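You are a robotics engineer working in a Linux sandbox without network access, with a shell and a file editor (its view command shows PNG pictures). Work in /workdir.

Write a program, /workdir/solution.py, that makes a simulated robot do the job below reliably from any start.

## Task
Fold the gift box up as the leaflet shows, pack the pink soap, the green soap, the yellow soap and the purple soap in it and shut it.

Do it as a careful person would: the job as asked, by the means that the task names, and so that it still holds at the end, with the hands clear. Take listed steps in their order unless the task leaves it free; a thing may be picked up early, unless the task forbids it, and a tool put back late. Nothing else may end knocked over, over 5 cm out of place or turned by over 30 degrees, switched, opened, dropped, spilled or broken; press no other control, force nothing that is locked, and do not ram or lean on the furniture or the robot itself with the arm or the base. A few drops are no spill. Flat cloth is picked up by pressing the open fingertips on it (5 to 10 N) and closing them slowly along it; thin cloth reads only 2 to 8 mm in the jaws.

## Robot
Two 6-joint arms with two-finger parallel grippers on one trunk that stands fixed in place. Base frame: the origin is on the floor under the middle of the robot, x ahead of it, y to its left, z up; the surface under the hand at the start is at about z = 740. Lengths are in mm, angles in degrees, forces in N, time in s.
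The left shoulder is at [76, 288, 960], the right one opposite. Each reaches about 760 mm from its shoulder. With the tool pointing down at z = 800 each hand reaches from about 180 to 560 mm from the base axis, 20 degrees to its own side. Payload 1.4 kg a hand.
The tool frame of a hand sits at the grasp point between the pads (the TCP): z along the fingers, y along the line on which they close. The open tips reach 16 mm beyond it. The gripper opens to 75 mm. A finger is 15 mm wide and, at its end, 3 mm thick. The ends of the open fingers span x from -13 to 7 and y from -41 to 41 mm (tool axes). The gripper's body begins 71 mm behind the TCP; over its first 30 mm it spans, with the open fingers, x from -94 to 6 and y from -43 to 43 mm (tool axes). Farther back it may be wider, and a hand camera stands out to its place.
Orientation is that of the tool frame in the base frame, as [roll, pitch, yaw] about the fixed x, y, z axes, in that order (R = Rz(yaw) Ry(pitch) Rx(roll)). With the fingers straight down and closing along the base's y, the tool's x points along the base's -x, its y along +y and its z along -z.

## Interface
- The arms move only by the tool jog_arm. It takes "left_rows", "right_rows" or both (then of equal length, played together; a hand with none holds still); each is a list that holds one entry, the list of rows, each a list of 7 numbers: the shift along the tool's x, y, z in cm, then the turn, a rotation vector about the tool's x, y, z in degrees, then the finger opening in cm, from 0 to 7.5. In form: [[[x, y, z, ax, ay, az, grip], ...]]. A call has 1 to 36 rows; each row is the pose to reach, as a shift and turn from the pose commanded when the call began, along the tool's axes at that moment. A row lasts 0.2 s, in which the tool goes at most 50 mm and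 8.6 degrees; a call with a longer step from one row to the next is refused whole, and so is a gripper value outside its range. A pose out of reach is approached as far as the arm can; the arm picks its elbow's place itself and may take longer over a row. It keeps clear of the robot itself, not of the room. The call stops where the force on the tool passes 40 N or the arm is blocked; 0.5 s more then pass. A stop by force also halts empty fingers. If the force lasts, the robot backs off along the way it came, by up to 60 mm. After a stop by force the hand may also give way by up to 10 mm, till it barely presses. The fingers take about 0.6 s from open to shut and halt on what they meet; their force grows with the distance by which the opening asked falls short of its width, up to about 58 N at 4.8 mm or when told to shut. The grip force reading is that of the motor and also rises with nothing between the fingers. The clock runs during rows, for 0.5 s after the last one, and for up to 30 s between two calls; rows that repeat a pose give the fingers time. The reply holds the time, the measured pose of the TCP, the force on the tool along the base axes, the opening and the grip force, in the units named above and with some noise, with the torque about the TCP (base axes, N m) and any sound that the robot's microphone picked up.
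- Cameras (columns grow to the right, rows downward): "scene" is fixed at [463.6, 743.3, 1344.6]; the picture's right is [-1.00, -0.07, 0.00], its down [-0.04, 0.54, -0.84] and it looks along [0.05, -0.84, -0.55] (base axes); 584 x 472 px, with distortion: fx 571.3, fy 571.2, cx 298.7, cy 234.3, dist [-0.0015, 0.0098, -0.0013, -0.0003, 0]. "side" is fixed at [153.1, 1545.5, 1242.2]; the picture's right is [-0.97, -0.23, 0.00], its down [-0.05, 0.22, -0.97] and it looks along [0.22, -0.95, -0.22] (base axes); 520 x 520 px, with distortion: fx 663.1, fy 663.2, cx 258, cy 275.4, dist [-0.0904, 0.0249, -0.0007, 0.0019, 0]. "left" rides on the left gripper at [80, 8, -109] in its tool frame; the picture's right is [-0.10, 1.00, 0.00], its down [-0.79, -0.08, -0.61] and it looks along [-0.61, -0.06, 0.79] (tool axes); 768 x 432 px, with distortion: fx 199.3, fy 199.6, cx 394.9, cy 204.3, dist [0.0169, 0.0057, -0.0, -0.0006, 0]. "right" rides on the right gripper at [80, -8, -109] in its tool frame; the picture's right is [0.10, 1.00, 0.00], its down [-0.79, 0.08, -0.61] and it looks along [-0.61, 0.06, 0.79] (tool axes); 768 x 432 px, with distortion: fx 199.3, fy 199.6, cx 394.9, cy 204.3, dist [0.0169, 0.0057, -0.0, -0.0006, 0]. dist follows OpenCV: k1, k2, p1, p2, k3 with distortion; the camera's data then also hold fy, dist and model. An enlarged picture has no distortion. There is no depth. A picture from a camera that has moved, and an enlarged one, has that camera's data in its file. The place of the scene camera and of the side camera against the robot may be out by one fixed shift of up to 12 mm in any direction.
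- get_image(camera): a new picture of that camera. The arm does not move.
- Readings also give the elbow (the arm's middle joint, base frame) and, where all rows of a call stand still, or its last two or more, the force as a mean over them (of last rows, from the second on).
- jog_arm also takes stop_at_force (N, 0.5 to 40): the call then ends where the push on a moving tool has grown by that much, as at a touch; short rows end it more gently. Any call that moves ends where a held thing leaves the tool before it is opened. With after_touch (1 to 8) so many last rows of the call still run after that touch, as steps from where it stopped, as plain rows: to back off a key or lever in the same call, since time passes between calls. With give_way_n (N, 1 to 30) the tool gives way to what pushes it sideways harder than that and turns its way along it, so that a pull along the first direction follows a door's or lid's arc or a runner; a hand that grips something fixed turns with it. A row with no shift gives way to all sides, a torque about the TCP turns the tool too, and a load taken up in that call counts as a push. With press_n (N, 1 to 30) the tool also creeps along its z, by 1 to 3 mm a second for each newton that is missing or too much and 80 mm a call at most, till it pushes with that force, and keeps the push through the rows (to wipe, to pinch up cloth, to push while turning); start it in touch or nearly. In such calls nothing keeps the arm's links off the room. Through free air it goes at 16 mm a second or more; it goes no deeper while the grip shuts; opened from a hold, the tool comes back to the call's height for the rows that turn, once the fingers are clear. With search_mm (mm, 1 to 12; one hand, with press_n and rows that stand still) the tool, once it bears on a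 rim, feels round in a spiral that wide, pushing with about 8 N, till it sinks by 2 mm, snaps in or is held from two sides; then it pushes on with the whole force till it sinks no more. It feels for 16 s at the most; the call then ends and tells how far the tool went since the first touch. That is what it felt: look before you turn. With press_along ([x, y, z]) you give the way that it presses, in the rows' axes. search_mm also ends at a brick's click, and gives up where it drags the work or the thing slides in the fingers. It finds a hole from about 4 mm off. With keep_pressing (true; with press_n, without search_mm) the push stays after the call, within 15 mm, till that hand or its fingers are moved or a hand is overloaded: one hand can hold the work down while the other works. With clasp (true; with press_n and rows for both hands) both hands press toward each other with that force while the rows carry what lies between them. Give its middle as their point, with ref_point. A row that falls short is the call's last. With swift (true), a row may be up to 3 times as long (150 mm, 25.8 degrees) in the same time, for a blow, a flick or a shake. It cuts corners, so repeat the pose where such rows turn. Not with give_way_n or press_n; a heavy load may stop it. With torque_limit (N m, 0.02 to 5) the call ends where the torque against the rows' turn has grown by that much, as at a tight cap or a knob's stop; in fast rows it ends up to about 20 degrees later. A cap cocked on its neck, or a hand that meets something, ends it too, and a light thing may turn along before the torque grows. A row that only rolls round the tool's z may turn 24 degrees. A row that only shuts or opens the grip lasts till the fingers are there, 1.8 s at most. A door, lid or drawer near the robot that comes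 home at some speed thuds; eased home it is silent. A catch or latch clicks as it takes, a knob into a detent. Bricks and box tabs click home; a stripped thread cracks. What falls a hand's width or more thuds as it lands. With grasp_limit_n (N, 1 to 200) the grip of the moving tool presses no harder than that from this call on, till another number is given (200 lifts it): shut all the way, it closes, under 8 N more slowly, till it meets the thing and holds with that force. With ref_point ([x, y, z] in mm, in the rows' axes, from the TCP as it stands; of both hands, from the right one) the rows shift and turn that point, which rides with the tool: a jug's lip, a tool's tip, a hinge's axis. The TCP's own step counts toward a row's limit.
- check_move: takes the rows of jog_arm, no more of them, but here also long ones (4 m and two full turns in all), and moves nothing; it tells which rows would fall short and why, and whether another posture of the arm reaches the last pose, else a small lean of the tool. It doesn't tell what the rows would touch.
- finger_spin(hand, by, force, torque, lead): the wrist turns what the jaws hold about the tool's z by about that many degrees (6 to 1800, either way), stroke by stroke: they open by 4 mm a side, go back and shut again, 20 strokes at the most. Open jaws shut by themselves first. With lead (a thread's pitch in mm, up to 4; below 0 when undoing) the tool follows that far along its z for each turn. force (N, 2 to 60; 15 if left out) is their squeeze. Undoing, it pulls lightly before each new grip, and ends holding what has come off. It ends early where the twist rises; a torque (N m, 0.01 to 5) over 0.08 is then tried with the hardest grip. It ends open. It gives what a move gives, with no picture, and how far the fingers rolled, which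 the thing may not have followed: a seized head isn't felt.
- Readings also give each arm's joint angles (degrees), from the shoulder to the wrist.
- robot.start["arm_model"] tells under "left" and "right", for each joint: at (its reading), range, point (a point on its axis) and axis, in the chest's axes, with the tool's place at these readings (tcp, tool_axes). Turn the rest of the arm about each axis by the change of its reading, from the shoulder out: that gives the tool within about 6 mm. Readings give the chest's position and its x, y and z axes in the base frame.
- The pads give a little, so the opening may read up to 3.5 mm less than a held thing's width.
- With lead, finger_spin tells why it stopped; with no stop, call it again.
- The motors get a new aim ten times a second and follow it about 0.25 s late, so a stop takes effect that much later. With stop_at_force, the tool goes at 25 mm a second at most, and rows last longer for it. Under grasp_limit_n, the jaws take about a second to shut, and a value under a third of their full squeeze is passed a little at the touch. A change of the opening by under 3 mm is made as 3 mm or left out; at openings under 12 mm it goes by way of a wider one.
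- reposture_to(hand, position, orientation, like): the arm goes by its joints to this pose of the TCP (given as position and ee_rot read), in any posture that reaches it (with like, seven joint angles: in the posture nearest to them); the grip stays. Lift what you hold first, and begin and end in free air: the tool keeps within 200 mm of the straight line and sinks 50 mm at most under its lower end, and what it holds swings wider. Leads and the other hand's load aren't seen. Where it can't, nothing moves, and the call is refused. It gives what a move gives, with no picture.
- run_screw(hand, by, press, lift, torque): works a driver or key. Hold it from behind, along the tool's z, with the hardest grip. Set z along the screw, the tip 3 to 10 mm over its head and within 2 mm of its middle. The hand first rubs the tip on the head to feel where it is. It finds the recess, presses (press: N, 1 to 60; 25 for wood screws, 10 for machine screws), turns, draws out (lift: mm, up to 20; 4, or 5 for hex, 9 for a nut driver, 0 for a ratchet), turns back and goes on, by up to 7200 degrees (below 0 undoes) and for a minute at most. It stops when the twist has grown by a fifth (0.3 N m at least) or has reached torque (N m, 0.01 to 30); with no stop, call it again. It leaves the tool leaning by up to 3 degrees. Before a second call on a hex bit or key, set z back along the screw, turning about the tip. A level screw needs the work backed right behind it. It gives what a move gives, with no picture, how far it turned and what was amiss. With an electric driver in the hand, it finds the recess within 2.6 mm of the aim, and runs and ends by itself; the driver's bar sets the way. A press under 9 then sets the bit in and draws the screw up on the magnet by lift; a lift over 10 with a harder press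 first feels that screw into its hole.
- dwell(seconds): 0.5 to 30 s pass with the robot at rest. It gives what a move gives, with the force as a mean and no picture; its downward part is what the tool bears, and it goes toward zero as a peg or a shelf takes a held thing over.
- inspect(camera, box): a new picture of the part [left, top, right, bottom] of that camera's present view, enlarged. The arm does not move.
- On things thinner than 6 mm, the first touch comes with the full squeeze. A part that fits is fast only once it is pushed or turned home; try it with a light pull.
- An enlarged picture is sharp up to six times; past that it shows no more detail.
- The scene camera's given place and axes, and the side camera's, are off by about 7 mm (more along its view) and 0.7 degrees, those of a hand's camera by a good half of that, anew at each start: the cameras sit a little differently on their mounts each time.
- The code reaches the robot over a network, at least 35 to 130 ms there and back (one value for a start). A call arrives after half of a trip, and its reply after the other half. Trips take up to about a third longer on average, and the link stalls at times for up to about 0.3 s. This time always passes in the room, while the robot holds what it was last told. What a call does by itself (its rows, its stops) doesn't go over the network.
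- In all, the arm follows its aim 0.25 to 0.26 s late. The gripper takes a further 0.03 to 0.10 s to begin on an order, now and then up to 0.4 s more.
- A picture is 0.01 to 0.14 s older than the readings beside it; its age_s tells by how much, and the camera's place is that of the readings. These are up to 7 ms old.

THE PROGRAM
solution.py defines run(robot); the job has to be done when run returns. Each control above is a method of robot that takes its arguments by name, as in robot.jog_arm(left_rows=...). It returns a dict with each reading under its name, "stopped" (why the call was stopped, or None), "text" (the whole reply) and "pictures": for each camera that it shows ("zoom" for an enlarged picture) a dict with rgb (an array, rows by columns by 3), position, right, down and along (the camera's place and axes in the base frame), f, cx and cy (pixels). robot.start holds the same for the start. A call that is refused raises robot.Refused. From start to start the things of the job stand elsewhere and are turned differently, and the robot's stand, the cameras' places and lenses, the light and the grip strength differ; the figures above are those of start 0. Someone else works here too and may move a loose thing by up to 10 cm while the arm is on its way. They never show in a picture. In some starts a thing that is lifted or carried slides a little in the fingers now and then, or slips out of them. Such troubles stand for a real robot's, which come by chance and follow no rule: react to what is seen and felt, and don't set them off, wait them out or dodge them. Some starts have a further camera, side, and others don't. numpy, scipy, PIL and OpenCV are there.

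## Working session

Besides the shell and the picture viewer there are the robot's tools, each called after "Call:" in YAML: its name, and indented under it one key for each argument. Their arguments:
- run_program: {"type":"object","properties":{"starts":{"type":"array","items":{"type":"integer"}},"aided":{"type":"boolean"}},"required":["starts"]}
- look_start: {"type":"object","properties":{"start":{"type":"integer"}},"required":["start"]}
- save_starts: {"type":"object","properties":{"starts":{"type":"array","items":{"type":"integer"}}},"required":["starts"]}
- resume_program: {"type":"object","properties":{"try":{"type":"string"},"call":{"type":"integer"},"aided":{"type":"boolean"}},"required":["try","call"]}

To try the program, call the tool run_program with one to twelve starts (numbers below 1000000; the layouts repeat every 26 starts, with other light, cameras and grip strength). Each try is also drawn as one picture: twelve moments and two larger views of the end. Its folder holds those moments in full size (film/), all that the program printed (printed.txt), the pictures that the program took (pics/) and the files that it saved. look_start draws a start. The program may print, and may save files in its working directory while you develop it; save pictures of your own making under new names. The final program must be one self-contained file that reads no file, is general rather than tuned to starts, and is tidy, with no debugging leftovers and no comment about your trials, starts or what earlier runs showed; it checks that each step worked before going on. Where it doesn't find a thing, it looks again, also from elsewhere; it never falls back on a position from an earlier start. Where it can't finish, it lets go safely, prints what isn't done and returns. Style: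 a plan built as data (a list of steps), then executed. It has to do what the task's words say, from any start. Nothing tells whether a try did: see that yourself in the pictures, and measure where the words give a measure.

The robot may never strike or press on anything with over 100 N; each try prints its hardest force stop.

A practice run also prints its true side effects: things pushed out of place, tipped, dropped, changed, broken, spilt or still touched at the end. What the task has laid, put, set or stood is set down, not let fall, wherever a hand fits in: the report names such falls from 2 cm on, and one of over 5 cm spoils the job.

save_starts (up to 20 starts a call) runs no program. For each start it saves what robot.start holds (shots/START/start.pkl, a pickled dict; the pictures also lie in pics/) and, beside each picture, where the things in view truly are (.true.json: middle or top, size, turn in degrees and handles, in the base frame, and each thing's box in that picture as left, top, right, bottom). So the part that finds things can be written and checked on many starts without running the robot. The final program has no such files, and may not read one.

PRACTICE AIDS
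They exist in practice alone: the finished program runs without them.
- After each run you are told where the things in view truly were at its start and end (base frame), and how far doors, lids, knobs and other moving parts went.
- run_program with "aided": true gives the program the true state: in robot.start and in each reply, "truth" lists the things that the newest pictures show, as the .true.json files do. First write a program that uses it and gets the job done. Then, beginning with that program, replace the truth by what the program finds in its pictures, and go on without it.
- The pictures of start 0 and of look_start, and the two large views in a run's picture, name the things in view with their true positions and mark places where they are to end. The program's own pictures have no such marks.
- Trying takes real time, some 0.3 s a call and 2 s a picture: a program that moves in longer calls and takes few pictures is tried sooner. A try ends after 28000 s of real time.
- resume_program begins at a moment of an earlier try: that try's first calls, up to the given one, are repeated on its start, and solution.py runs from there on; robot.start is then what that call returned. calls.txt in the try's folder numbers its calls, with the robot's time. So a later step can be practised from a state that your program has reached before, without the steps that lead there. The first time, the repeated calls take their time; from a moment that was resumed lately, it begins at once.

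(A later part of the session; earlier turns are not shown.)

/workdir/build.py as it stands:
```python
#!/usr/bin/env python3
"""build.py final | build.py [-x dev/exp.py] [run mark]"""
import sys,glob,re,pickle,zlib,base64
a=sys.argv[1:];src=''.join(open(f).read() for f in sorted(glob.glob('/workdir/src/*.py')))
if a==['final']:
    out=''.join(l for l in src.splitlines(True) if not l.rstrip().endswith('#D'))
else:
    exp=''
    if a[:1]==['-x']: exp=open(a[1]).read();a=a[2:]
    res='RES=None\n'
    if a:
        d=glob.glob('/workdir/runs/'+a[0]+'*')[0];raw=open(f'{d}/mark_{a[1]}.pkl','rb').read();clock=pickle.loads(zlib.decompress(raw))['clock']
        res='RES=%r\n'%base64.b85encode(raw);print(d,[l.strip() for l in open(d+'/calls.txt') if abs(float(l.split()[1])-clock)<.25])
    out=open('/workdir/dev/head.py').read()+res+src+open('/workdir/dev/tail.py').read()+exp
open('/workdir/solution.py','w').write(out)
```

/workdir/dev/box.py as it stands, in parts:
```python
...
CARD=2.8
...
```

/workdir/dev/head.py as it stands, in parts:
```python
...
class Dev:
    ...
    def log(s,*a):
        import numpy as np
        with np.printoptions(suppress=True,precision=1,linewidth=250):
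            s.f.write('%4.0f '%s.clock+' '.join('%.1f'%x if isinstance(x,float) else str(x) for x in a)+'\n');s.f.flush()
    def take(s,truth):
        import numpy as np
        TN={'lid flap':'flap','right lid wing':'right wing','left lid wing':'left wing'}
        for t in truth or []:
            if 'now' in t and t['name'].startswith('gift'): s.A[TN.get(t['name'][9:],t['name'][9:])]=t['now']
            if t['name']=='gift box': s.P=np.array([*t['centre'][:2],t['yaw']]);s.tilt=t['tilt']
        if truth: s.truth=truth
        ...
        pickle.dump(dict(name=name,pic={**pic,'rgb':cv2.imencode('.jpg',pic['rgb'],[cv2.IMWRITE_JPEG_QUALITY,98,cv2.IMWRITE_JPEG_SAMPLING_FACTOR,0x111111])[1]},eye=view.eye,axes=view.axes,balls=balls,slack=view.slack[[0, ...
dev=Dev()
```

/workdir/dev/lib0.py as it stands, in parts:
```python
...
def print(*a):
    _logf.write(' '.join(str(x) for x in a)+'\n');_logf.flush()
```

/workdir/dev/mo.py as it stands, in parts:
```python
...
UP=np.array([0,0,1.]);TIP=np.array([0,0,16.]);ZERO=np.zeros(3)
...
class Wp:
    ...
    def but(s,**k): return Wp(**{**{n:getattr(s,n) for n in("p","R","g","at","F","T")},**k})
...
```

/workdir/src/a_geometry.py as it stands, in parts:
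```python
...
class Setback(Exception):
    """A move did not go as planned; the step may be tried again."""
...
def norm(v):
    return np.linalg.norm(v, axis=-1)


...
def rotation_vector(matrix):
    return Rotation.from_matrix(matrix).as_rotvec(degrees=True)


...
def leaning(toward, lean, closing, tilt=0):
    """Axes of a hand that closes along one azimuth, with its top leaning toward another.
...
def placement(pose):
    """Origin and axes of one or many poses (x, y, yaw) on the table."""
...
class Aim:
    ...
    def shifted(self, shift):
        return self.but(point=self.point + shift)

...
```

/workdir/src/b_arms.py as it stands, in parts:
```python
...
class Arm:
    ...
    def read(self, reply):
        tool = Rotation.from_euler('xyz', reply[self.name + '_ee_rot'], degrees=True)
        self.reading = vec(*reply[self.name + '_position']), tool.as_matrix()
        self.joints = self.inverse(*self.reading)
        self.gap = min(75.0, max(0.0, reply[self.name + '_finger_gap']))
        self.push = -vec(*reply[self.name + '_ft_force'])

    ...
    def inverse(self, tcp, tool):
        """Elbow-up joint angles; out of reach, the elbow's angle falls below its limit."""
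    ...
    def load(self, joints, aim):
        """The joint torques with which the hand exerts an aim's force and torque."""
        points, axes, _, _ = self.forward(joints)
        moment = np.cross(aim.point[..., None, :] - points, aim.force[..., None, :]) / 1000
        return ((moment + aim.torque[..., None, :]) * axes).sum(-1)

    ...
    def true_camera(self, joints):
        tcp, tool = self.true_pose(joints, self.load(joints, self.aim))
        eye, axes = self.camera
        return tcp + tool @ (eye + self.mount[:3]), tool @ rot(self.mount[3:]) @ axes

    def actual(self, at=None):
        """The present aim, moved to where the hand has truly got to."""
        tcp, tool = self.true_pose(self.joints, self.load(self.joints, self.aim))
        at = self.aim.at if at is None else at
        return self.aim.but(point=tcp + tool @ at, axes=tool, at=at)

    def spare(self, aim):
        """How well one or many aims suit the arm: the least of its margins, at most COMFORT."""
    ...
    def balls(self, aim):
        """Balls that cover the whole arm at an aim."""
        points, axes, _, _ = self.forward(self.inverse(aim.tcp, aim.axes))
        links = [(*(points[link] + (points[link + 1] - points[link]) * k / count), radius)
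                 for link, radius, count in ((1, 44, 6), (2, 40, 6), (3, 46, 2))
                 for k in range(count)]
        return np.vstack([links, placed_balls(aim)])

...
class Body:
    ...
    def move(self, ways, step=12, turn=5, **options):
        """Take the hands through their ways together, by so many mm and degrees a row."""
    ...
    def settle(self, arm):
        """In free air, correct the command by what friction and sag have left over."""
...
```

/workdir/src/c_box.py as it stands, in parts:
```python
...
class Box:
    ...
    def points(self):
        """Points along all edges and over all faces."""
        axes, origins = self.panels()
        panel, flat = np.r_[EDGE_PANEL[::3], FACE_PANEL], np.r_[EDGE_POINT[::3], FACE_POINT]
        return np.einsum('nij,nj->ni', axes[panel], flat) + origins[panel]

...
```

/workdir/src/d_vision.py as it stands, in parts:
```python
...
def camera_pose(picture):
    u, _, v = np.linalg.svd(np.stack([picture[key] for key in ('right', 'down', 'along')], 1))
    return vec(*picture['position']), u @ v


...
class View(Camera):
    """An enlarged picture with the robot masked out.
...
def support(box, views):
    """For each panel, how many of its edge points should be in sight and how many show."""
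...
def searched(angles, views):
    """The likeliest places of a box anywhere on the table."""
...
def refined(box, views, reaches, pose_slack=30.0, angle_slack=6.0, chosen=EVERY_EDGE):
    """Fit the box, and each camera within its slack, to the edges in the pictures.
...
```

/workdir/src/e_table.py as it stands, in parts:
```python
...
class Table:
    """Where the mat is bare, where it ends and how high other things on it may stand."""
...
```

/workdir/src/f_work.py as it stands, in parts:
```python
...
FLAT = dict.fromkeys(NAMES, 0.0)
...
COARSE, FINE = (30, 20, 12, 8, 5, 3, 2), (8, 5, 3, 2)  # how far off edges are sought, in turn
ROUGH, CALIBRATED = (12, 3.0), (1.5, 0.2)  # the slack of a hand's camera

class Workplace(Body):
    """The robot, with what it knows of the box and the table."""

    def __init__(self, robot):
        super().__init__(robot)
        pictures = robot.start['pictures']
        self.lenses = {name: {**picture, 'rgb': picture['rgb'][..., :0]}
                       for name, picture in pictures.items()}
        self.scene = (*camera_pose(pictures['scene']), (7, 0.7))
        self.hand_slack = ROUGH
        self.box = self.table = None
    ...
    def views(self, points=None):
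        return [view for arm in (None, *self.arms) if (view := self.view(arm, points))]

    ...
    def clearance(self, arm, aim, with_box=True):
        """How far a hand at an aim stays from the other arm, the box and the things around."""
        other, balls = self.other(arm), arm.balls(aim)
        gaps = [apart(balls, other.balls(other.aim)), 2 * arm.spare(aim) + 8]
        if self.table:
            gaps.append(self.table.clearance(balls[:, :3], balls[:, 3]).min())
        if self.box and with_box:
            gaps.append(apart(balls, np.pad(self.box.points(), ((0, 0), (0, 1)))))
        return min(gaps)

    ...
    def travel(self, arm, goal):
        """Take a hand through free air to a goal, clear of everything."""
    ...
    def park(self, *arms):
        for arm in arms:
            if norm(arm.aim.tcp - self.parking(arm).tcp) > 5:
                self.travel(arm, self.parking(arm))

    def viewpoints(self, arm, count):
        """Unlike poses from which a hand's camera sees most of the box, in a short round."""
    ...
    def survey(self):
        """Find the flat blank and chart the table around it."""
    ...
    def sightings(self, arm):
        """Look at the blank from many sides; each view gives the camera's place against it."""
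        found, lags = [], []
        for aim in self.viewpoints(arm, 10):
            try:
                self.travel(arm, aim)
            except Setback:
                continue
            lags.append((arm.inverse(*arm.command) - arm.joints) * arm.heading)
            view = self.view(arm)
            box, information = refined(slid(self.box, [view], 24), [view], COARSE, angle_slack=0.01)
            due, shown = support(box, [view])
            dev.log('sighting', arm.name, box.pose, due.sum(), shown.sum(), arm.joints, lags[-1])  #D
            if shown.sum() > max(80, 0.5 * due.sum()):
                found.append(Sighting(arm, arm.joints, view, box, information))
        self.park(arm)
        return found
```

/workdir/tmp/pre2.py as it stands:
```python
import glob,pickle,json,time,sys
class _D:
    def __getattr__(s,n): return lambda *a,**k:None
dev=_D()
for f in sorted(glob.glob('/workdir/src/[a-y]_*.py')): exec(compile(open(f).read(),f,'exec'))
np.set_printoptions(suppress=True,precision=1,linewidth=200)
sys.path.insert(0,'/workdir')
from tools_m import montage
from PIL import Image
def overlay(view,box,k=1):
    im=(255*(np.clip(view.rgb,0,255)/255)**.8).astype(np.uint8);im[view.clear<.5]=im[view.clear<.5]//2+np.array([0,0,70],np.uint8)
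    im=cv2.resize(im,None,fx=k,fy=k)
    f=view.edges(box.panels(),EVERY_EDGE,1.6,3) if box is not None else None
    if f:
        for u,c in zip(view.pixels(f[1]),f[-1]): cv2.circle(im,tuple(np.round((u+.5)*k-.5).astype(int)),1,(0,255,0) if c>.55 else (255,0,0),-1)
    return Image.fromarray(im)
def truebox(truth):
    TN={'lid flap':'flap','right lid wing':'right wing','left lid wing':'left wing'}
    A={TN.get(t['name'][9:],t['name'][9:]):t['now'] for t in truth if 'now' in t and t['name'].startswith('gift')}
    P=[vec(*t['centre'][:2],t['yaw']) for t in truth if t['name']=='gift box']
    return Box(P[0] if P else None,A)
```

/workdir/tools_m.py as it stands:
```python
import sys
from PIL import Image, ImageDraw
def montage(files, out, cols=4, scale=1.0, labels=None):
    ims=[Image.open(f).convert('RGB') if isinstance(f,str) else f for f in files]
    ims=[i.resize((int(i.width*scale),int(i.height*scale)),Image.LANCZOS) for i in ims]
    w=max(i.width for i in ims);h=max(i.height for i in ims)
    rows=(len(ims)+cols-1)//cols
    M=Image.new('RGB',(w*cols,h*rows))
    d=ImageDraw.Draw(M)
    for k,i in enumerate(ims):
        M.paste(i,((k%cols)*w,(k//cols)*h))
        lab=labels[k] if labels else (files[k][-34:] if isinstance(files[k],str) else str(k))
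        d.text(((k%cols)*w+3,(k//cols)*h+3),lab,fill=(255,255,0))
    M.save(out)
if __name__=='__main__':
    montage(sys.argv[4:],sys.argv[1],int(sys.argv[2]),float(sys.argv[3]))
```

```bash
cd /workdir; cat >> src/f_work.py <<'E'

    def calibrate(self):
        """Find the errors of both arms and of the scene camera from pictures of the blank."""
        self.survey()
        found = [self.sightings(arm) for arm in self.arms]
        dev.save('sightings', [[(s.arm.name, s.joints, s.eye, s.axes, s.pose, s.whiten) for s in part] for part in found])  #D
        if min(map(len, found)) < 6:
            raise Setback('the blank was seen too seldom')

        def misses(values):
            for arm, errors in zip(self.arms, values[3:].reshape(2, 3, 6)):
                arm.offset, arm.mount, arm.sag = errors[0], errors[1], errors[2] + USUAL_SAG
            pose = self.box.pose + values[:3]
            return np.r_[values[3:] / np.tile(ARM_ERRORS.ravel(), 2),
                         np.ravel([sighting.miss(pose) for part in found for sighting in part])]

        values = least_squares(misses, np.zeros(39), loss='soft_l1', f_scale=2).x
        off = norm(misses(values)[36:].reshape(-1, 6)) > 7
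        dev.log('calibrated', self.box.pose + values[:3], 'truth', dev.P, norm(misses(values)[36:].reshape(-1, 6)), '\n', values[3:].reshape(2, 18))  #D
        if off.sum() > 2:
            raise Setback('the blank has moved')
        self.box, self.hand_slack = Box(self.box.pose + values[:3], FLAT), CALIBRATED
        for arm in self.arms:
            arm.aim = arm.actual()
        view = self.view(None, self.box.points())
        if view:
            refined(self.box, [view], COARSE, pose_slack=0.01, angle_slack=0.01)
            due, shown = support(self.box, [view])
            dev.log('scene', view.eye - self.scene[0], rotation_vector(view.axes @ self.scene[1].T), due.sum(), shown.sum())  #D
            if shown.sum() > max(150, 0.5 * due.sum()):
                self.scene = view.eye, view.axes, (1.0, 0.05)
E
python3 - <<'E'
p='/workdir/src/f_work.py';s=open(p).read()
s=s.replace('''

class Workplace(Body):''','''
# The usual size of an arm's errors: joint offsets, camera mount and sag.
ARM_ERRORS = np.array([[1, 1, 1, 2.5, 2.5, 2.5], [4, 4, 4, 0.25, 0.25, 0.25],
                       [0.01, 0.05, 0.08, 0.3, 0.3, 0.3]])


class Sighting:
    """Where a hand's camera was seen to be against the blank, and what the joints read."""

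    def __init__(self, arm, view, pose, information):
        self.arm, self.joints = arm, arm.joints
        self.eye, self.axes, self.pose = view.eye, view.axes, pose
        spread = np.linalg.inv(information + np.eye(6) / 100) + np.diag(np.repeat([0.6, 0.1], 3) ** 2)
        self.whiten = np.linalg.inv(np.linalg.cholesky(spread))

    def miss(self, pose):
        """By how many standard deviations the arm's model misses it if the blank lies so."""
        eye, axes = self.arm.true_camera(self.joints)
        (origin, turn), (seen_origin, seen_turn) = placement(pose), placement(self.pose)
        back = seen_turn @ turn.T
        return self.whiten @ np.r_[seen_origin + back @ (eye - origin) - self.eye,
                                   rotation_vector(back @ axes @ self.axes.T)]


class Workplace(Body):''').replace("Sighting(arm, arm.joints, view, box, information)","Sighting(arm, view, box.pose, information)")
open(p,'w').write(s)
p='/workdir/dev/head.py';s=open(p).read()
s=s.replace("dev=Dev()","    def save(s,n,x): pickle.dump(x,open(n+'.pkl','wb'))\ndev=Dev()")
open(p,'w').write(s)
E
cat > dev/x1.py <<'E'
def run(robot):
    dev.take(robot.start.get('truth'));w=Workplace(robot)
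    w.park(*w.arms);w.calibrate();dev.log('real',_time.time()-dev.t0)
    dev.save('cal',[(a.offset,a.mount,a.sag,a.camera) for a in w.arms])
    for arm in w.arms:
        # touch the mat and the blank, closed tip
        for p in ((w.box.pose[0],w.box.pose[1]-30*arm.side),):
            p=vec(*p,TABLE+CARD)
            c=[Aim(p,leaning(az,l,sp),0) for l in(0,15,25) for az in range(0,360,90) for sp in range(0,360,90)]
            a=max(c,key=lambda a:arm.spare(a)+20*a.axes[2,2]*-1)
            if arm.spare(a)<3: dev.log('far');continue
            w.travel(arm,a.shifted(UP*60));w.move({arm:[a.shifted(UP*12)]*2});dev.log('hover',arm.name,arm.actual().point-arm.aim.point);w.settle(arm);dev.log('settled',arm.actual().point-arm.aim.point,arm.trim)
            for F in(0,5,12,24):
                w.move({arm:[a.but(force=-UP*F)]*2});dev.log('press',arm.name,F,arm.actual().point-arm.aim.point,arm.push,'lean',float(np.degrees(np.arccos(-a.axes[2,2]))))
            w.move({arm:[a,a.shifted(UP*60)]})
        w.park(arm)
    w.views();dev.log('real',_time.time()-dev.t0)
E
cat > dev/mock.py <<'E'
"""kinematic mock: renders the blank crudely; checks that code runs"""
exec(open('/workdir/tmp/pre2.py').read())
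st=pickle.load(open(f'/workdir/shots/{sys.argv[1]}/start.pkl','rb'))
class R: start=st
w=Workplace(R);balls=np.vstack([a.balls(a.aim) for a in w.arms])
V=[View(st['pictures'][c],*camera_pose(st['pictures'][c]),balls,sl) for c,sl in(('left',(10,3)),('right',(10,3)),('scene',(6,.6)))]
b,_=refined(searched(FLAT,V)[0],V,COARSE,angle_slack=.01);w.box=b;t=time.time();w.table=Table(V,b);print('table',time.time()-t)
class Rob:
    def jog_arm(s,**k):
        r=dict(st,stopped=None,text='')
        for a in w.arms:
            p,R=a.command;r[a.name+'_position']=p;r[a.name+'_ee_rot']=Rotation.from_matrix(R).as_euler('xyz',degrees=True)
        print({n:len(v[0]) for n,v in k.items() if 'rows' in n});return r
w.robot=Rob();t=time.time();w.park(*w.arms);print(time.time()-t)
for a in w.arms:
    t=time.time();vp=w.viewpoints(a,10);print('vp',time.time()-t)
    for v in vp: print(v.tcp,a.inverse(v.tcp,v.axes));w.travel(a,v)
    w.park(a);print(time.time()-t)
E
python3 dev/mock.py 1
```

```text
table 0.2205820083618164
{'left_rows': 12}
{'right_rows': 11}
0.2579212188720703
vp 1.396155834197998
1.3962810039520264
vp 0.98417067527771
0.9843051433563232
```

```bash
cd /workdir; sed -i 's/2 \* arm.spare(aim) + 8\]/8 * (arm.spare(aim) + 2)]/' src/f_work.py; python3 dev/mock.py 1
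```

```text
table 0.21712613105773926
{'left_rows': 12}
{'right_rows': 11}
0.07190632820129395
vp 1.3743376731872559
[407.6 306.  854.9] [ 16.8  37.4  94.8  56.9 122.6 -26.8]
{'left_rows': 13}
[359.8 243.7 861.2] [ 33.8   6.9 138.6  21.4 119.5 -84.3]
{'left_rows': 15}
[280.6 333.7 892.1] [  6.2 -13.6 138.1  51.2  94.6 -95.3]
{'left_rows': 7}
[537.3 388.1 857.5] [  1.5  58.4  51.7  76.4 110.8 -94.7]
{'left_rows': 12}
[346.8 395.4 821.2] [-34.1  20.5 123.6  28.   60.   -1.8]
{'left_rows': 27}
[439.6  71.2 826.5] [ 22.7  26.3 118.1   3.4  81.7  68.2]
{'left_rows': 17}
[349.1 244.3 834.7] [ -8.1  -0.3 156.8  -3.2  70.5 104.5]
{'left_rows': 13}
[314.5 169.6 887.6] [ 18.3   6.  119.8  54.6  90.   93.6]
{'left_rows': 13}
[466.6 314.8 836. ] [-18.3  44.4  86.1  64.6  62.6 108.2]
{'left_rows': 13}
[399.2 -13.5 827.1] [38.  52.2 63.9 64.6 91.6 74.2]
{'left_rows': 21}
{'left_rows': 24}
1.8417189121246338
vp 1.01102614402771
[373.7  76.2 861.4] [ 46.8  58.4  44.1  71.2  70.7 -38. ]
{'right_rows': 20}
[337.1 147.1 853.6] [ 56.7  48.3  65.9  41.3  81.8 -13.2]
{'right_rows': 7}
[429.3 -33.6 833.9] [35.7 37.4 88.4 34.7 95.1 21. ]
{'right_rows': 11}
[366.3  14.7 866.3] [31.9 46.8 72.4 63.2 65.1 62.3]
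{'right_rows': 13}
[343.7 220.8 872.7] [52.6 60.7 46.1 50.3 73.  87.1]
{'right_rows': 11}
[361.2 214.7 830.6] [ 58.7  51.5  72.3  23.8 101.6  91.8]
{'right_rows': 7}
[370.3  50.7 838.1] [ 55.5  66.5  36.8  78.8 115.5  20.9]
{'right_rows': 17}
[343.2  53.9 832.3] [ 47.7  28.6 107.4  17.5  66.7 -66.4]
{'right_rows': 21}
[365.2 107.1 864.9] [ 65.4  41.3  85.3  34.9 114.  -95.9]
{'right_rows': 13}
[390.    2.5 886.1] [  49.2   41.5   70.    71.9   93.4 -108.2]
{'right_rows': 8}
{'right_rows': 21}
1.3816566467285156
```

```bash
cd /workdir; ./build.py -x dev/x1.py
```

```text
(no output)
```

Call:
run_program:
  starts: [0,1,7,11,16,24]
  aided: true

```text
start 0: the program ran to its end; ended at 131 s after 70 calls; force stops 0; side effects: none; picture: runs/060_start0/film.png
truly, at the start (base frame, mm): gift box middle [457.0, 23.0, 741.0], turned 77.0 degrees; soap middle [645.0, -198.0, 754.0], turned -99.0 degrees; gift box inside top [456.0, 24.0, 743.0], turned 77.0 degrees; soap middle [578.0, -188.0, 754.0], turned -59.0 degrees; soap middle [510.0, -178.0, 754.0], turned -19.0 degrees; soap middle [443.0, -168.0, 754.0], turned 21.0 degrees; gift box lid middle [296.0, 62.0, 741.0], turned to -0.0 degrees (shut 90.0, open 0.0); gift box back wall middle [374.0, 43.0, 741.0], turned to -0.0 degrees (shut 90.0, open 0.0); gift box right lid wing middle [316.0, 159.0, 741.0], turned to 0.0 degrees (shut 90.0, open 0.0); gift box lid flap middle [222.0, 79.0, 741.0], turned to -0.0 degrees (shut 90.0, open 0.0); gift box right back ear middle [400.0, 150.0, 741.0], turned to 0.0 degrees (shut 90.0, open 0.0); gift box left lid wing middle [270.0, -34.0, 741.0], turned to 0.0 degrees (shut 90.0, open 0.0); gift box left back ear middle [349.0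, -64.0, 741.0], turned to 0.0 degrees (shut 90.0, open 0.0); gift box right side middle [483.0, 131.0, 741.0], turned to -0.0 degrees (shut 90.0, open 0.0); gift box left side middle [432.0, -84.0, 741.0], turned to 0.0 degrees (shut 90.0, open 0.0); soap tray middle [544.0, -183.0, 745.0], turned 81.0 degrees
truly, at the end (base frame, mm): gift box middle [457.0, 23.0, 742.0], turned 77.0 degrees; soap middle [645.0, -198.0, 754.0], turned -99.0 degrees; gift box inside top [456.0, 24.0, 743.0], turned 77.0 degrees; soap middle [578.0, -188.0, 754.0], turned -59.0 degrees; soap middle [510.0, -178.0, 754.0], turned -19.0 degrees; soap middle [443.0, -168.0, 754.0], turned 21.0 degrees; washcloth middle [476.0, 517.0, 761.0], its own corners [[522.0, 461.0, 743.0], [434.0, 521.0, 743.0], [405.0, 631.0, 749.0], [601.0, 521.0, 745.0]], 40% lying open; wing nut middle [561.0, -400.0, 758.0], turned 180.0 degrees; wing nut middle [561.0, -450.0, 758.0], turned 180.0 degrees; wing nut middle [561.0, -500.0, 758.0], turned 180.0 degrees; wing nut middle [561.0, -550.0, 758.0], turned 180.0 degrees; soap tray middle [544.0, -183.0, 745.0], turned 81.0 degrees; gift box left side middle [432.0, -84.0, 742.0], turned to 0.0 degrees (shut 90.0, open 0.0); short wall middle [709.0, -400.0, 773.0], turned 180.0 degrees; gift box right lid wing middle [316.0, 159.0, 742.0], turned to 0.0 degrees (shut 90.0, open 0.0); gift box left front ear middle [517.0, -105.0, 742.0], turned to 0.0 degrees (shut 90.0, open 0.0)
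truly, parts that move: gift box lid turns from 90 (shut) to 0 (open) degrees: -0 at the start, -0 to -0 on the way, -0 at the end; gift box back wall turns from 90 (shut) to 0 (open) degrees: -0 at the start, -0 to -0 on the way, 0 at the end; gift box right lid wing turns from 90 (shut) to 0 (open) degrees: 0 at the start, 0 to 0 on the way, 0 at the end; gift box lid flap turns from 90 (shut) to 0 (open) degrees: -0 at the start, -0 to -0 on the way, -0 at the end; gift box right back ear turns from 90 (shut) to 0 (open) degrees: 0 at the start, 0 to 0 on the way, 0 at the end; gift box left lid wing turns from 90 (shut) to 0 (open) degrees: 0 at the start, 0 to 0 on the way, 0 at the end; gift box left back ear turns from 90 (shut) to 0 (open) degrees: 0 at the start, 0 to 0 on the way, 0 at the end; gift box right side turns from 90 (shut) to 0 (open) degrees: -0 at the start, -0 to -0 on the way, 0 at the end

start 1: the program ran to its end; ended at 113 s after 60 calls; force stops 0; side effects: none; picture: runs/060_start1/film.png
truly, at the start (base frame, mm): gift box middle [432.0, 251.0, 741.0], turned 0.0 degrees; soap middle [350.0, -82.0, 754.0], turned 108.0 degrees; gift box inside top [432.0, 253.0, 743.0], turned 0.0 degrees; soap middle [414.0, -60.0, 754.0], turned 148.0 degrees; soap middle [479.0, -39.0, 754.0], turned -172.0 degrees; soap middle [543.0, -18.0, 754.0], turned -132.0 degrees; gift box left front ear middle [321.0, 164.0, 741.0], turned to -0.0 degrees (shut 90.0, open 0.0); gift box left side middle [321.0, 251.0, 741.0], turned to -0.0 degrees (shut 90.0, open 0.0); gift box front wall middle [431.0, 165.0, 741.0], turned to -0.0 degrees (shut 90.0, open 0.0); gift box wall top middle [431.0, 138.0, 741.0], turned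 to -0.0 degrees (shut 90.0, open 0.0); gift box inner wall middle [431.0, 111.0, 741.0], turned to -0.0 degrees (shut 90.0, open 0.0); gift box left back ear middle [322.0, 337.0, 741.0], turned to 0.0 degrees (shut 90.0, open 0.0); wing nut middle [511.0, -400.0, 758.0], turned -180.0 degrees; gift box back wall middle [432.0, 337.0, 741.0], turned to -0.0 degrees (shut 90.0, open 0.0); wing nut middle [511.0, -350.0, 758.0], turned -180.0 degrees; wing nut middle [511.0, -300.0, 758.0], turned -180.0 degrees
truly, at the end (base frame, mm): gift box middle [432.0, 251.0, 742.0], turned 0.0 degrees; soap middle [350.0, -82.0, 754.0], turned 108.0 degrees; gift box inside top [432.0, 253.0, 743.0], turned 0.0 degrees; soap middle [414.0, -60.0, 754.0], turned 148.0 degrees; soap middle [479.0, -39.0, 754.0], turned -172.0 degrees; soap middle [543.0, -18.0, 754.0], turned -132.0 degrees; gift box left lid wing middle [333.0, 420.0, 742.0], turned to 0.0 degrees (shut 90.0, open 0.0); wing nut middle [511.0, -400.0, 758.0], turned -180.0 degrees; wing nut middle [511.0, -350.0, 758.0], turned -180.0 degrees; gift box lid flap middle [433.0, 493.0, 741.0], turned to -0.0 degrees (shut 90.0, open 0.0); gift box lid middle [433.0, 417.0, 742.0], turned to -0.0 degrees (shut 90.0, open 0.0); wing nut middle [511.0, -300.0, 758.0], turned -180.0 degrees; gift box left back ear middle [322.0, 337.0, 742.0], turned to 0.0 degrees (shut 90.0, open 0.0); gift box back wall middle [432.0, 337.0, 742.0], turned to 0.0 degrees (shut 90.0, open 0.0); wing nut middle [511.0, -250.0, 758.0], turned -180.0 degrees; gift box right lid wing middle [532.0, 419.0, 742.0], turned to 0.0 degrees (shut 90.0, open 0.0)
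truly, parts that move: gift box left front ear turns from 90 (shut) to 0 (open) degrees: -0 at the start, -0 to -0 on the way, -0 at the end; gift box left side turns from 90 (shut) to 0 (open) degrees: -0 at the start, -0 to -0 on the way, 0 at the end; gift box front wall turns from 90 (shut) to 0 (open) degrees: -0 at the start, -0 to -0 on the way, -0 at the end; gift box wall top turns from 90 (shut) to 0 (open) degrees: -0 at the start, -0 to -0 on the way, -0 at the end; gift box inner wall turns from 90 (shut) to 0 (open) degrees: -0 at the start, -0 to -0 on the way, -0 at the end; gift box left back ear turns from 90 (shut) to 0 (open) degrees: 0 at the start, 0 to 0 on the way, 0 at the end; gift box back wall turns from 90 (shut) to 0 (open) degrees: -0 at the start, -0 to -0 on the way, 0 at the end; gift box left lid wing turns from 90 (shut) to 0 (open) degrees: 0 at the start, 0 to 0 on the way, 0 at the end

start 7: the program ran to its end; ended at 124 s after 61 calls; force stops 0; side effects: none; picture: runs/060_start7/film.png
truly, at the start (base frame, mm): gift box middle [490.0, 179.0, 741.0], turned -90.0 degrees; soap middle [404.0, -28.0, 754.0], turned -24.0 degrees; gift box inside top [491.0, 179.0, 743.0], turned -90.0 degrees; soap middle [376.0, -90.0, 754.0], turned 16.0 degrees; soap middle [348.0, -152.0, 754.0], turned 56.0 degrees; soap middle [320.0, -214.0, 754.0], turned 96.0 degrees; soap tray middle [362.0, -121.0, 745.0], turned 156.0 degrees; gift box inner wall middle [350.0, 179.0, 741.0], turned to -0.0 degrees (shut 90.0, open 0.0); gift box right front ear middle [402.0, 69.0, 741.0], turned to -0.0 degrees (shut 90.0, open 0.0); gift box wall top middle [377.0, 179.0, 741.0], turned to -0.0 degrees (shut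 90.0, open 0.0); gift box front wall middle [404.0, 179.0, 741.0], turned to -0.0 degrees (shut 90.0, open 0.0); gift box right side middle [490.0, 68.0, 741.0], turned to -0.0 degrees (shut 90.0, open 0.0); gift box left front ear middle [402.0, 290.0, 741.0], turned to -0.0 degrees (shut 90.0, open 0.0); wing nut middle [561.0, -300.0, 758.0], turned 180.0 degrees; wing nut middle [561.0, -350.0, 758.0], turned 180.0 degrees; gift box left side middle [490.0, 290.0, 741.0], turned to -0.0 degrees (shut 90.0, open 0.0)
truly, at the end (base frame, mm): gift box middle [490.0, 179.0, 742.0], turned -90.0 degrees; soap middle [404.0, -28.0, 754.0], turned -24.0 degrees; gift box inside top [491.0, 179.0, 743.0], turned -90.0 degrees; soap middle [376.0, -90.0, 754.0], turned 16.0 degrees; soap middle [348.0, -152.0, 754.0], turned 56.0 degrees; soap middle [320.0, -214.0, 754.0], turned 96.0 degrees; gift box left front ear middle [402.0, 290.0, 742.0], turned to 0.0 degrees (shut 90.0, open 0.0); washcloth middle [476.0, 617.0, 761.0], its own corners [[522.0, 561.0, 743.0], [434.0, 621.0, 743.0], [405.0, 731.0, 749.0], [601.0, 621.0, 745.0]], 40% lying open; wing nut middle [561.0, -400.0, 758.0], turned 180.0 degrees; wing nut middle [561.0, -350.0, 758.0], turned 180.0 degrees; wing nut middle [561.0, -450.0, 758.0], turned 180.0 degrees; wing nut middle [561.0, -300.0, 758.0], turned 180.0 degrees; gift box left side middle [490.0, 290.0, 742.0], turned to 0.0 degrees (shut 90.0, open 0.0); gift box left back ear middle [575.0, 290.0, 742.0], turned to 0.0 degrees (shut 90.0, open 0.0); gift box wall top middle [377.0, 179.0, 742.0], turned to -0.0 degrees (shut 90.0, open 0.0); gift box inner wall middle [350.0, 179.0, 742.0], turned to -0.0 degrees (shut 90.0, open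 0.0)
truly, parts that move: gift box inner wall turns from 90 (shut) to 0 (open) degrees: -0 at the start, -0 to -0 on the way, -0 at the end; gift box right front ear turns from 90 (shut) to 0 (open) degrees: -0 at the start, -0 to -0 on the way, 0 at the end; gift box wall top turns from 90 (shut) to 0 (open) degrees: -0 at the start, -0 to -0 on the way, -0 at the end; gift box front wall turns from 90 (shut) to 0 (open) degrees: -0 at the start, -0 to -0 on the way, 0 at the end; gift box right side turns from 90 (shut) to 0 (open) degrees: -0 at the start, -0 to -0 on the way, 0 at the end; gift box left front ear turns from 90 (shut) to 0 (open) degrees: -0 at the start, -0 to -0 on the way, 0 at the end; gift box left side turns from 90 (shut) to 0 (open) degrees: -0 at the start, -0 to -0 on the way, 0 at the end; gift box left back ear turns from 90 (shut) to 0 (open) degrees: 0 at the start, 0 to 0 on the way, 0 at the end

start 11: the program ran to its end; ended at 121 s after 61 calls; force stops 0; side effects: none; picture: runs/060_start11/film.png
truly, at the start (base frame, mm): gift box middle [577.0, 180.0, 741.0], turned 41.0 degrees; soap middle [505.0, -68.0, 754.0], turned 5.0 degrees; gift box inside top [576.0, 181.0, 743.0], turned 41.0 degrees; soap middle [511.0, -136.0, 754.0], turned 45.0 degrees; soap middle [517.0, -204.0, 754.0], turned 85.0 degrees; soap middle [523.0, -272.0, 754.0], turned 125.0 degrees; gift box left lid wing middle [390.0, 241.0, 741.0], turned to 0.0 degrees (shut 90.0, open 0.0); gift box left back ear middle [437.0, 171.0, 741.0], turned to 0.0 degrees (shut 90.0, open 0.0); gift box left side middle [493.0, 107.0, 741.0], turned to -0.0 degrees (shut 90.0, open 0.0); gift box lid middle [467.0, 305.0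, 741.0], turned to -0.0 degrees (shut 90.0, open 0.0); gift box back wall middle [520.0, 244.0, 741.0], turned to -0.0 degrees (shut 90.0, open 0.0); gift box lid flap middle [417.0, 362.0, 741.0], turned to 0.0 degrees (shut 90.0, open 0.0); gift box left front ear middle [551.0, 41.0, 741.0], turned to -0.0 degrees (shut 90.0, open 0.0); gift box front wall middle [633.0, 115.0, 741.0], turned to -0.0 degrees (shut 90.0, open 0.0); gift box right lid wing middle [540.0, 372.0, 741.0], turned to 0.0 degrees (shut 90.0, open 0.0); gift box wall top middle [651.0, 94.0, 741.0], turned to -0.0 degrees (shut 90.0, open 0.0)
truly, at the end (base frame, mm): gift box middle [577.0, 180.0, 742.0], turned 41.0 degrees; soap middle [505.0, -68.0, 754.0], turned 5.0 degrees; gift box inside top [576.0, 181.0, 743.0], turned 41.0 degrees; soap middle [511.0, -136.0, 754.0], turned 45.0 degrees; soap middle [517.0, -204.0, 754.0], turned 85.0 degrees; soap middle [523.0, -272.0, 754.0], turned 125.0 degrees; gift box lid flap middle [417.0, 362.0, 742.0], turned to 0.0 degrees (shut 90.0, open 0.0); gift box lid middle [467.0, 305.0, 742.0], turned to -0.0 degrees (shut 90.0, open 0.0); gift box right lid wing middle [540.0, 372.0, 742.0], turned to -0.0 degrees (shut 90.0, open 0.0); washcloth middle [576.0, 567.0, 761.0], its own corners [[622.0, 511.0, 743.0], [534.0, 571.0, 743.0], [505.0, 681.0, 749.0], [701.0, 571.0, 745.0]], 40% lying open; gift box left lid wing middle [390.0, 241.0, 742.0], turned to -0.0 degrees (shut 90.0, open 0.0); soap tray middle [514.0, -170.0, 745.0], turned -175.0 degrees; wing nut middle [661.0, -400.0, 758.0], turned 180.0 degrees; wing nut middle [661.0, -350.0, 758.0], turned 180.0 degrees; wing nut middle [661.0, -450.0, 758.0], turned 180.0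 degrees; wing nut middle [661.0, -500.0, 758.0], turned 180.0 degrees
truly, parts that move: gift box left lid wing turns from 90 (shut) to 0 (open) degrees: 0 at the start, 0 to 0 on the way, -0 at the end; gift box left back ear turns from 90 (shut) to 0 (open) degrees: 0 at the start, 0 to 0 on the way, 0 at the end; gift box left side turns from 90 (shut) to 0 (open) degrees: -0 at the start, -0 to -0 on the way, 0 at the end; gift box lid turns from 90 (shut) to 0 (open) degrees: -0 at the start, -0 to -0 on the way, -0 at the end; gift box back wall turns from 90 (shut) to 0 (open) degrees: -0 at the start, -0 to -0 on the way, 0 at the end; gift box lid flap turns from 90 (shut) to 0 (open) degrees: 0 at the start, 0 to 0 on the way, 0 at the end; gift box left front ear turns from 90 (shut) to 0 (open) degrees: -0 at the start, -0 to -0 on the way, -0 at the end; gift box front wall turns from 90 (shut) to 0 (open) degrees: -0 at the start, -0 to 0.1 on the way, 0.1 at the end

start 16: the program ran to its end; ended at 114 s after 62 calls; force stops 0; side effects: none; picture: runs/060_start16/film.png
truly, at the start (base frame, mm): gift box middle [532.0, 185.0, 741.0], turned -67.0 degrees; soap middle [509.0, -57.0, 754.0], turned -42.0 degrees; gift box inside top [534.0, 186.0, 743.0], turned -67.0 degrees; soap middle [464.0, -108.0, 754.0], turned -2.0 degrees; soap middle [418.0, -158.0, 754.0], turned 38.0 degrees; soap middle [373.0, -209.0, 754.0], turned 78.0 degrees; soap tray middle [441.0, -133.0, 745.0], turned 138.0 degrees; gift box inner wall middle [403.0, 130.0, 741.0], turned to -0.0 degrees (shut 90.0, open 0.0); gift box wall top middle [428.0, 141.0, 741.0], turned to -0.0 degrees (shut 90.0, open 0.0); gift box front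 wall middle [453.0, 151.0, 741.0], turned to -0.0 degrees (shut 90.0, open 0.0); gift box left front ear middle [409.0, 253.0, 741.0], turned to -0.0 degrees (shut 90.0, open 0.0); gift box right front ear middle [495.0, 49.0, 741.0], turned to -0.0 degrees (shut 90.0, open 0.0); gift box left side middle [489.0, 287.0, 741.0], turned to -0.0 degrees (shut 90.0, open 0.0); wing nut middle [611.0, -300.0, 758.0], turned 180.0 degrees; gift box right side middle [575.0, 83.0, 741.0], turned to -0.0 degrees (shut 90.0, open 0.0); wing nut middle [611.0, -350.0, 758.0], turned 180.0 degrees
truly, at the end (base frame, mm): gift box middle [532.0, 185.0, 742.0], turned -67.0 degrees; soap middle [509.0, -57.0, 754.0], turned -42.0 degrees; gift box inside top [534.0, 186.0, 743.0], turned -67.0 degrees; soap middle [464.0, -108.0, 754.0], turned -2.0 degrees; soap middle [418.0, -158.0, 754.0], turned 38.0 degrees; soap middle [373.0, -209.0, 754.0], turned 78.0 degrees; washcloth middle [526.0, 617.0, 761.0], its own corners [[572.0, 561.0, 743.0], [484.0, 621.0, 743.0], [455.0, 731.0, 749.0], [651.0, 621.0, 745.0]], 40% lying open; wing nut middle [611.0, -400.0, 758.0], turned 180.0 degrees; gift box left front ear middle [409.0, 253.0, 742.0], turned to -0.0 degrees (shut 90.0, open 0.0); wing nut middle [611.0, -350.0, 758.0], turned 180.0 degrees; gift box left side middle [489.0, 287.0, 742.0], turned to 0.0 degrees (shut 90.0, open 0.0); wing nut middle [611.0, -450.0, 758.0], turned 180.0 degrees; wing nut middle [611.0, -300.0, 758.0], turned 180.0 degrees; gift box left back ear middle [568.0, 320.0, 742.0], turned to 0.0 degrees (shut 90.0, open 0.0); soap tray middle [441.0, -133.0, 745.0], turned 138.0 degrees; gift box left lid wing middle [649.0, 342.0, 741.0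], turned to 0.0 degrees (shut 90.0, open 0.0)
truly, parts that move: gift box inner wall turns from 90 (shut) to 0 (open) degrees: -0 at the start, -0 to -0 on the way, -0 at the end; gift box wall top turns from 90 (shut) to 0 (open) degrees: -0 at the start, -0 to -0 on the way, -0 at the end; gift box front wall turns from 90 (shut) to 0 (open) degrees: -0 at the start, -0 to -0 on the way, 0 at the end; gift box left front ear turns from 90 (shut) to 0 (open) degrees: -0 at the start, -0 to -0 on the way, -0 at the end; gift box right front ear turns from 90 (shut) to 0 (open) degrees: -0 at the start, -0 to -0 on the way, -0 at the end; gift box left side turns from 90 (shut) to 0 (open) degrees: -0 at the start, -0 to -0 on the way, 0 at the end; gift box right side turns from 90 (shut) to 0 (open) degrees: -0 at the start, -0 to -0 on the way, 0 at the end; gift box left back ear turns from 90 (shut) to 0 (open) degrees: 0 at the start, 0 to 0 on the way, 0 at the end

start 24: the program crashed; ended at 99 s after 47 calls; force stops 0; side effects: none; picture: runs/060_start24/film.png
truly, at the start (base frame, mm): gift box middle [502.0, 113.0, 741.0], turned -23.0 degrees; soap middle [613.0, -170.0, 754.0], turned -97.0 degrees; gift box inside top [502.0, 114.0, 743.0], turned -23.0 degrees; soap middle [546.0, -161.0, 754.0], turned -57.0 degrees; soap middle [478.0, -153.0, 754.0], turned -17.0 degrees; soap middle [411.0, -144.0, 754.0], turned 23.0 degrees; gift box left front ear middle [366.0, 76.0, 741.0], turned to -0.0 degrees (shut 90.0, open 0.0); gift box left side middle [400.0, 156.0, 741.0], turned to -0.0 degrees (shut 90.0, open 0.0); soap tray middle [512.0, -157.0, 745.0], turned 83.0 degrees; gift box front wall middle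 [468.0, 34.0, 741.0], turned to -0.0 degrees (shut 90.0, open 0.0); gift box left back ear middle [433.0, 235.0, 741.0], turned to 0.0 degrees (shut 90.0, open 0.0); gift box wall top middle [457.0, 9.0, 741.0], turned to -0.0 degrees (shut 90.0, open 0.0); gift box inner wall middle [447.0, -16.0, 741.0], turned to -0.0 degrees (shut 90.0, open 0.0); gift box back wall middle [535.0, 192.0, 741.0], turned to -0.0 degrees (shut 90.0, open 0.0); wing nut middle [561.0, -350.0, 758.0], turned 180.0 degrees; gift box left lid wing middle [476.0, 307.0, 741.0], turned to 0.0 degrees (shut 90.0, open 0.0)
truly, at the end (base frame, mm): gift box middle [502.0, 113.0, 741.0], turned -23.0 degrees; soap middle [613.0, -170.0, 754.0], turned -97.0 degrees; gift box inside top [502.0, 114.0, 743.0], turned -23.0 degrees; soap middle [546.0, -161.0, 754.0], turned -57.0 degrees; soap middle [478.0, -153.0, 754.0], turned -17.0 degrees; soap middle [411.0, -144.0, 754.0], turned 23.0 degrees; washcloth middle [476.0, 567.0, 761.0], its own corners [[522.0, 511.0, 743.0], [434.0, 571.0, 743.0], [405.0, 681.0, 749.0], [601.0, 571.0, 745.0]], 40% lying open; wing nut middle [561.0, -400.0, 758.0], turned 180.0 degrees; wing nut middle [561.0, -350.0, 758.0], turned 180.0 degrees; wing nut middle [561.0, -450.0, 758.0], turned 180.0 degrees; wing nut middle [561.0, -500.0, 758.0], turned 180.0 degrees; gift box left lid wing middle [476.0, 307.0, 741.0], turned to 0.0 degrees (shut 90.0, open 0.0); gift box left back ear middle [433.0, 235.0, 741.0], turned to 0.0 degrees (shut 90.0, open 0.0); soap tray middle [512.0, -157.0, 745.0], turned 83.0 degrees; gift box lid flap middle [597.0, 336.0, 741.0], turned to 0.0 degrees (shut 90.0, open 0.0); gift box lid middle [567.0, 266.0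, 741.0], turned to -0.0 degrees (shut 90.0, open 0.0)
truly, parts that move: gift box left front ear turns from 90 (shut) to 0 (open) degrees: -0 at the start, -0 to -0 on the way, -0 at the end; gift box left side turns from 90 (shut) to 0 (open) degrees: -0 at the start, -0 to -0 on the way, -0 at the end; gift box front wall turns from 90 (shut) to 0 (open) degrees: -0 at the start, -0 to -0 on the way, -0 at the end; gift box left back ear turns from 90 (shut) to 0 (open) degrees: 0 at the start, 0 to 0 on the way, 0 at the end; gift box wall top turns from 90 (shut) to 0 (open) degrees: -0 at the start, -0 to -0 on the way, -0 at the end; gift box inner wall turns from 90 (shut) to 0 (open) degrees: -0 at the start, -0 to -0 on the way, -0 at the end; gift box back wall turns from 90 (shut) to 0 (open) degrees: -0 at the start, -0 to -0 on the way, -0 at the end; gift box left lid wing turns from 90 (shut) to 0 (open) degrees: 0 at the start, 0 to 0 on the way, 0 at the end
Traceback (most recent call last):
  File "solution.py", line 1100, in run
    w.park(*w.arms);w.calibrate();dev.log('real',_time.time()-dev.t0)
                    ~~~~~~~~~~~^^
  File "solution.py", line 1074, in calibrate
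    raise Setback('the blank was seen too seldom')
<run_path>.Setback: the blank was seen too seldom
```

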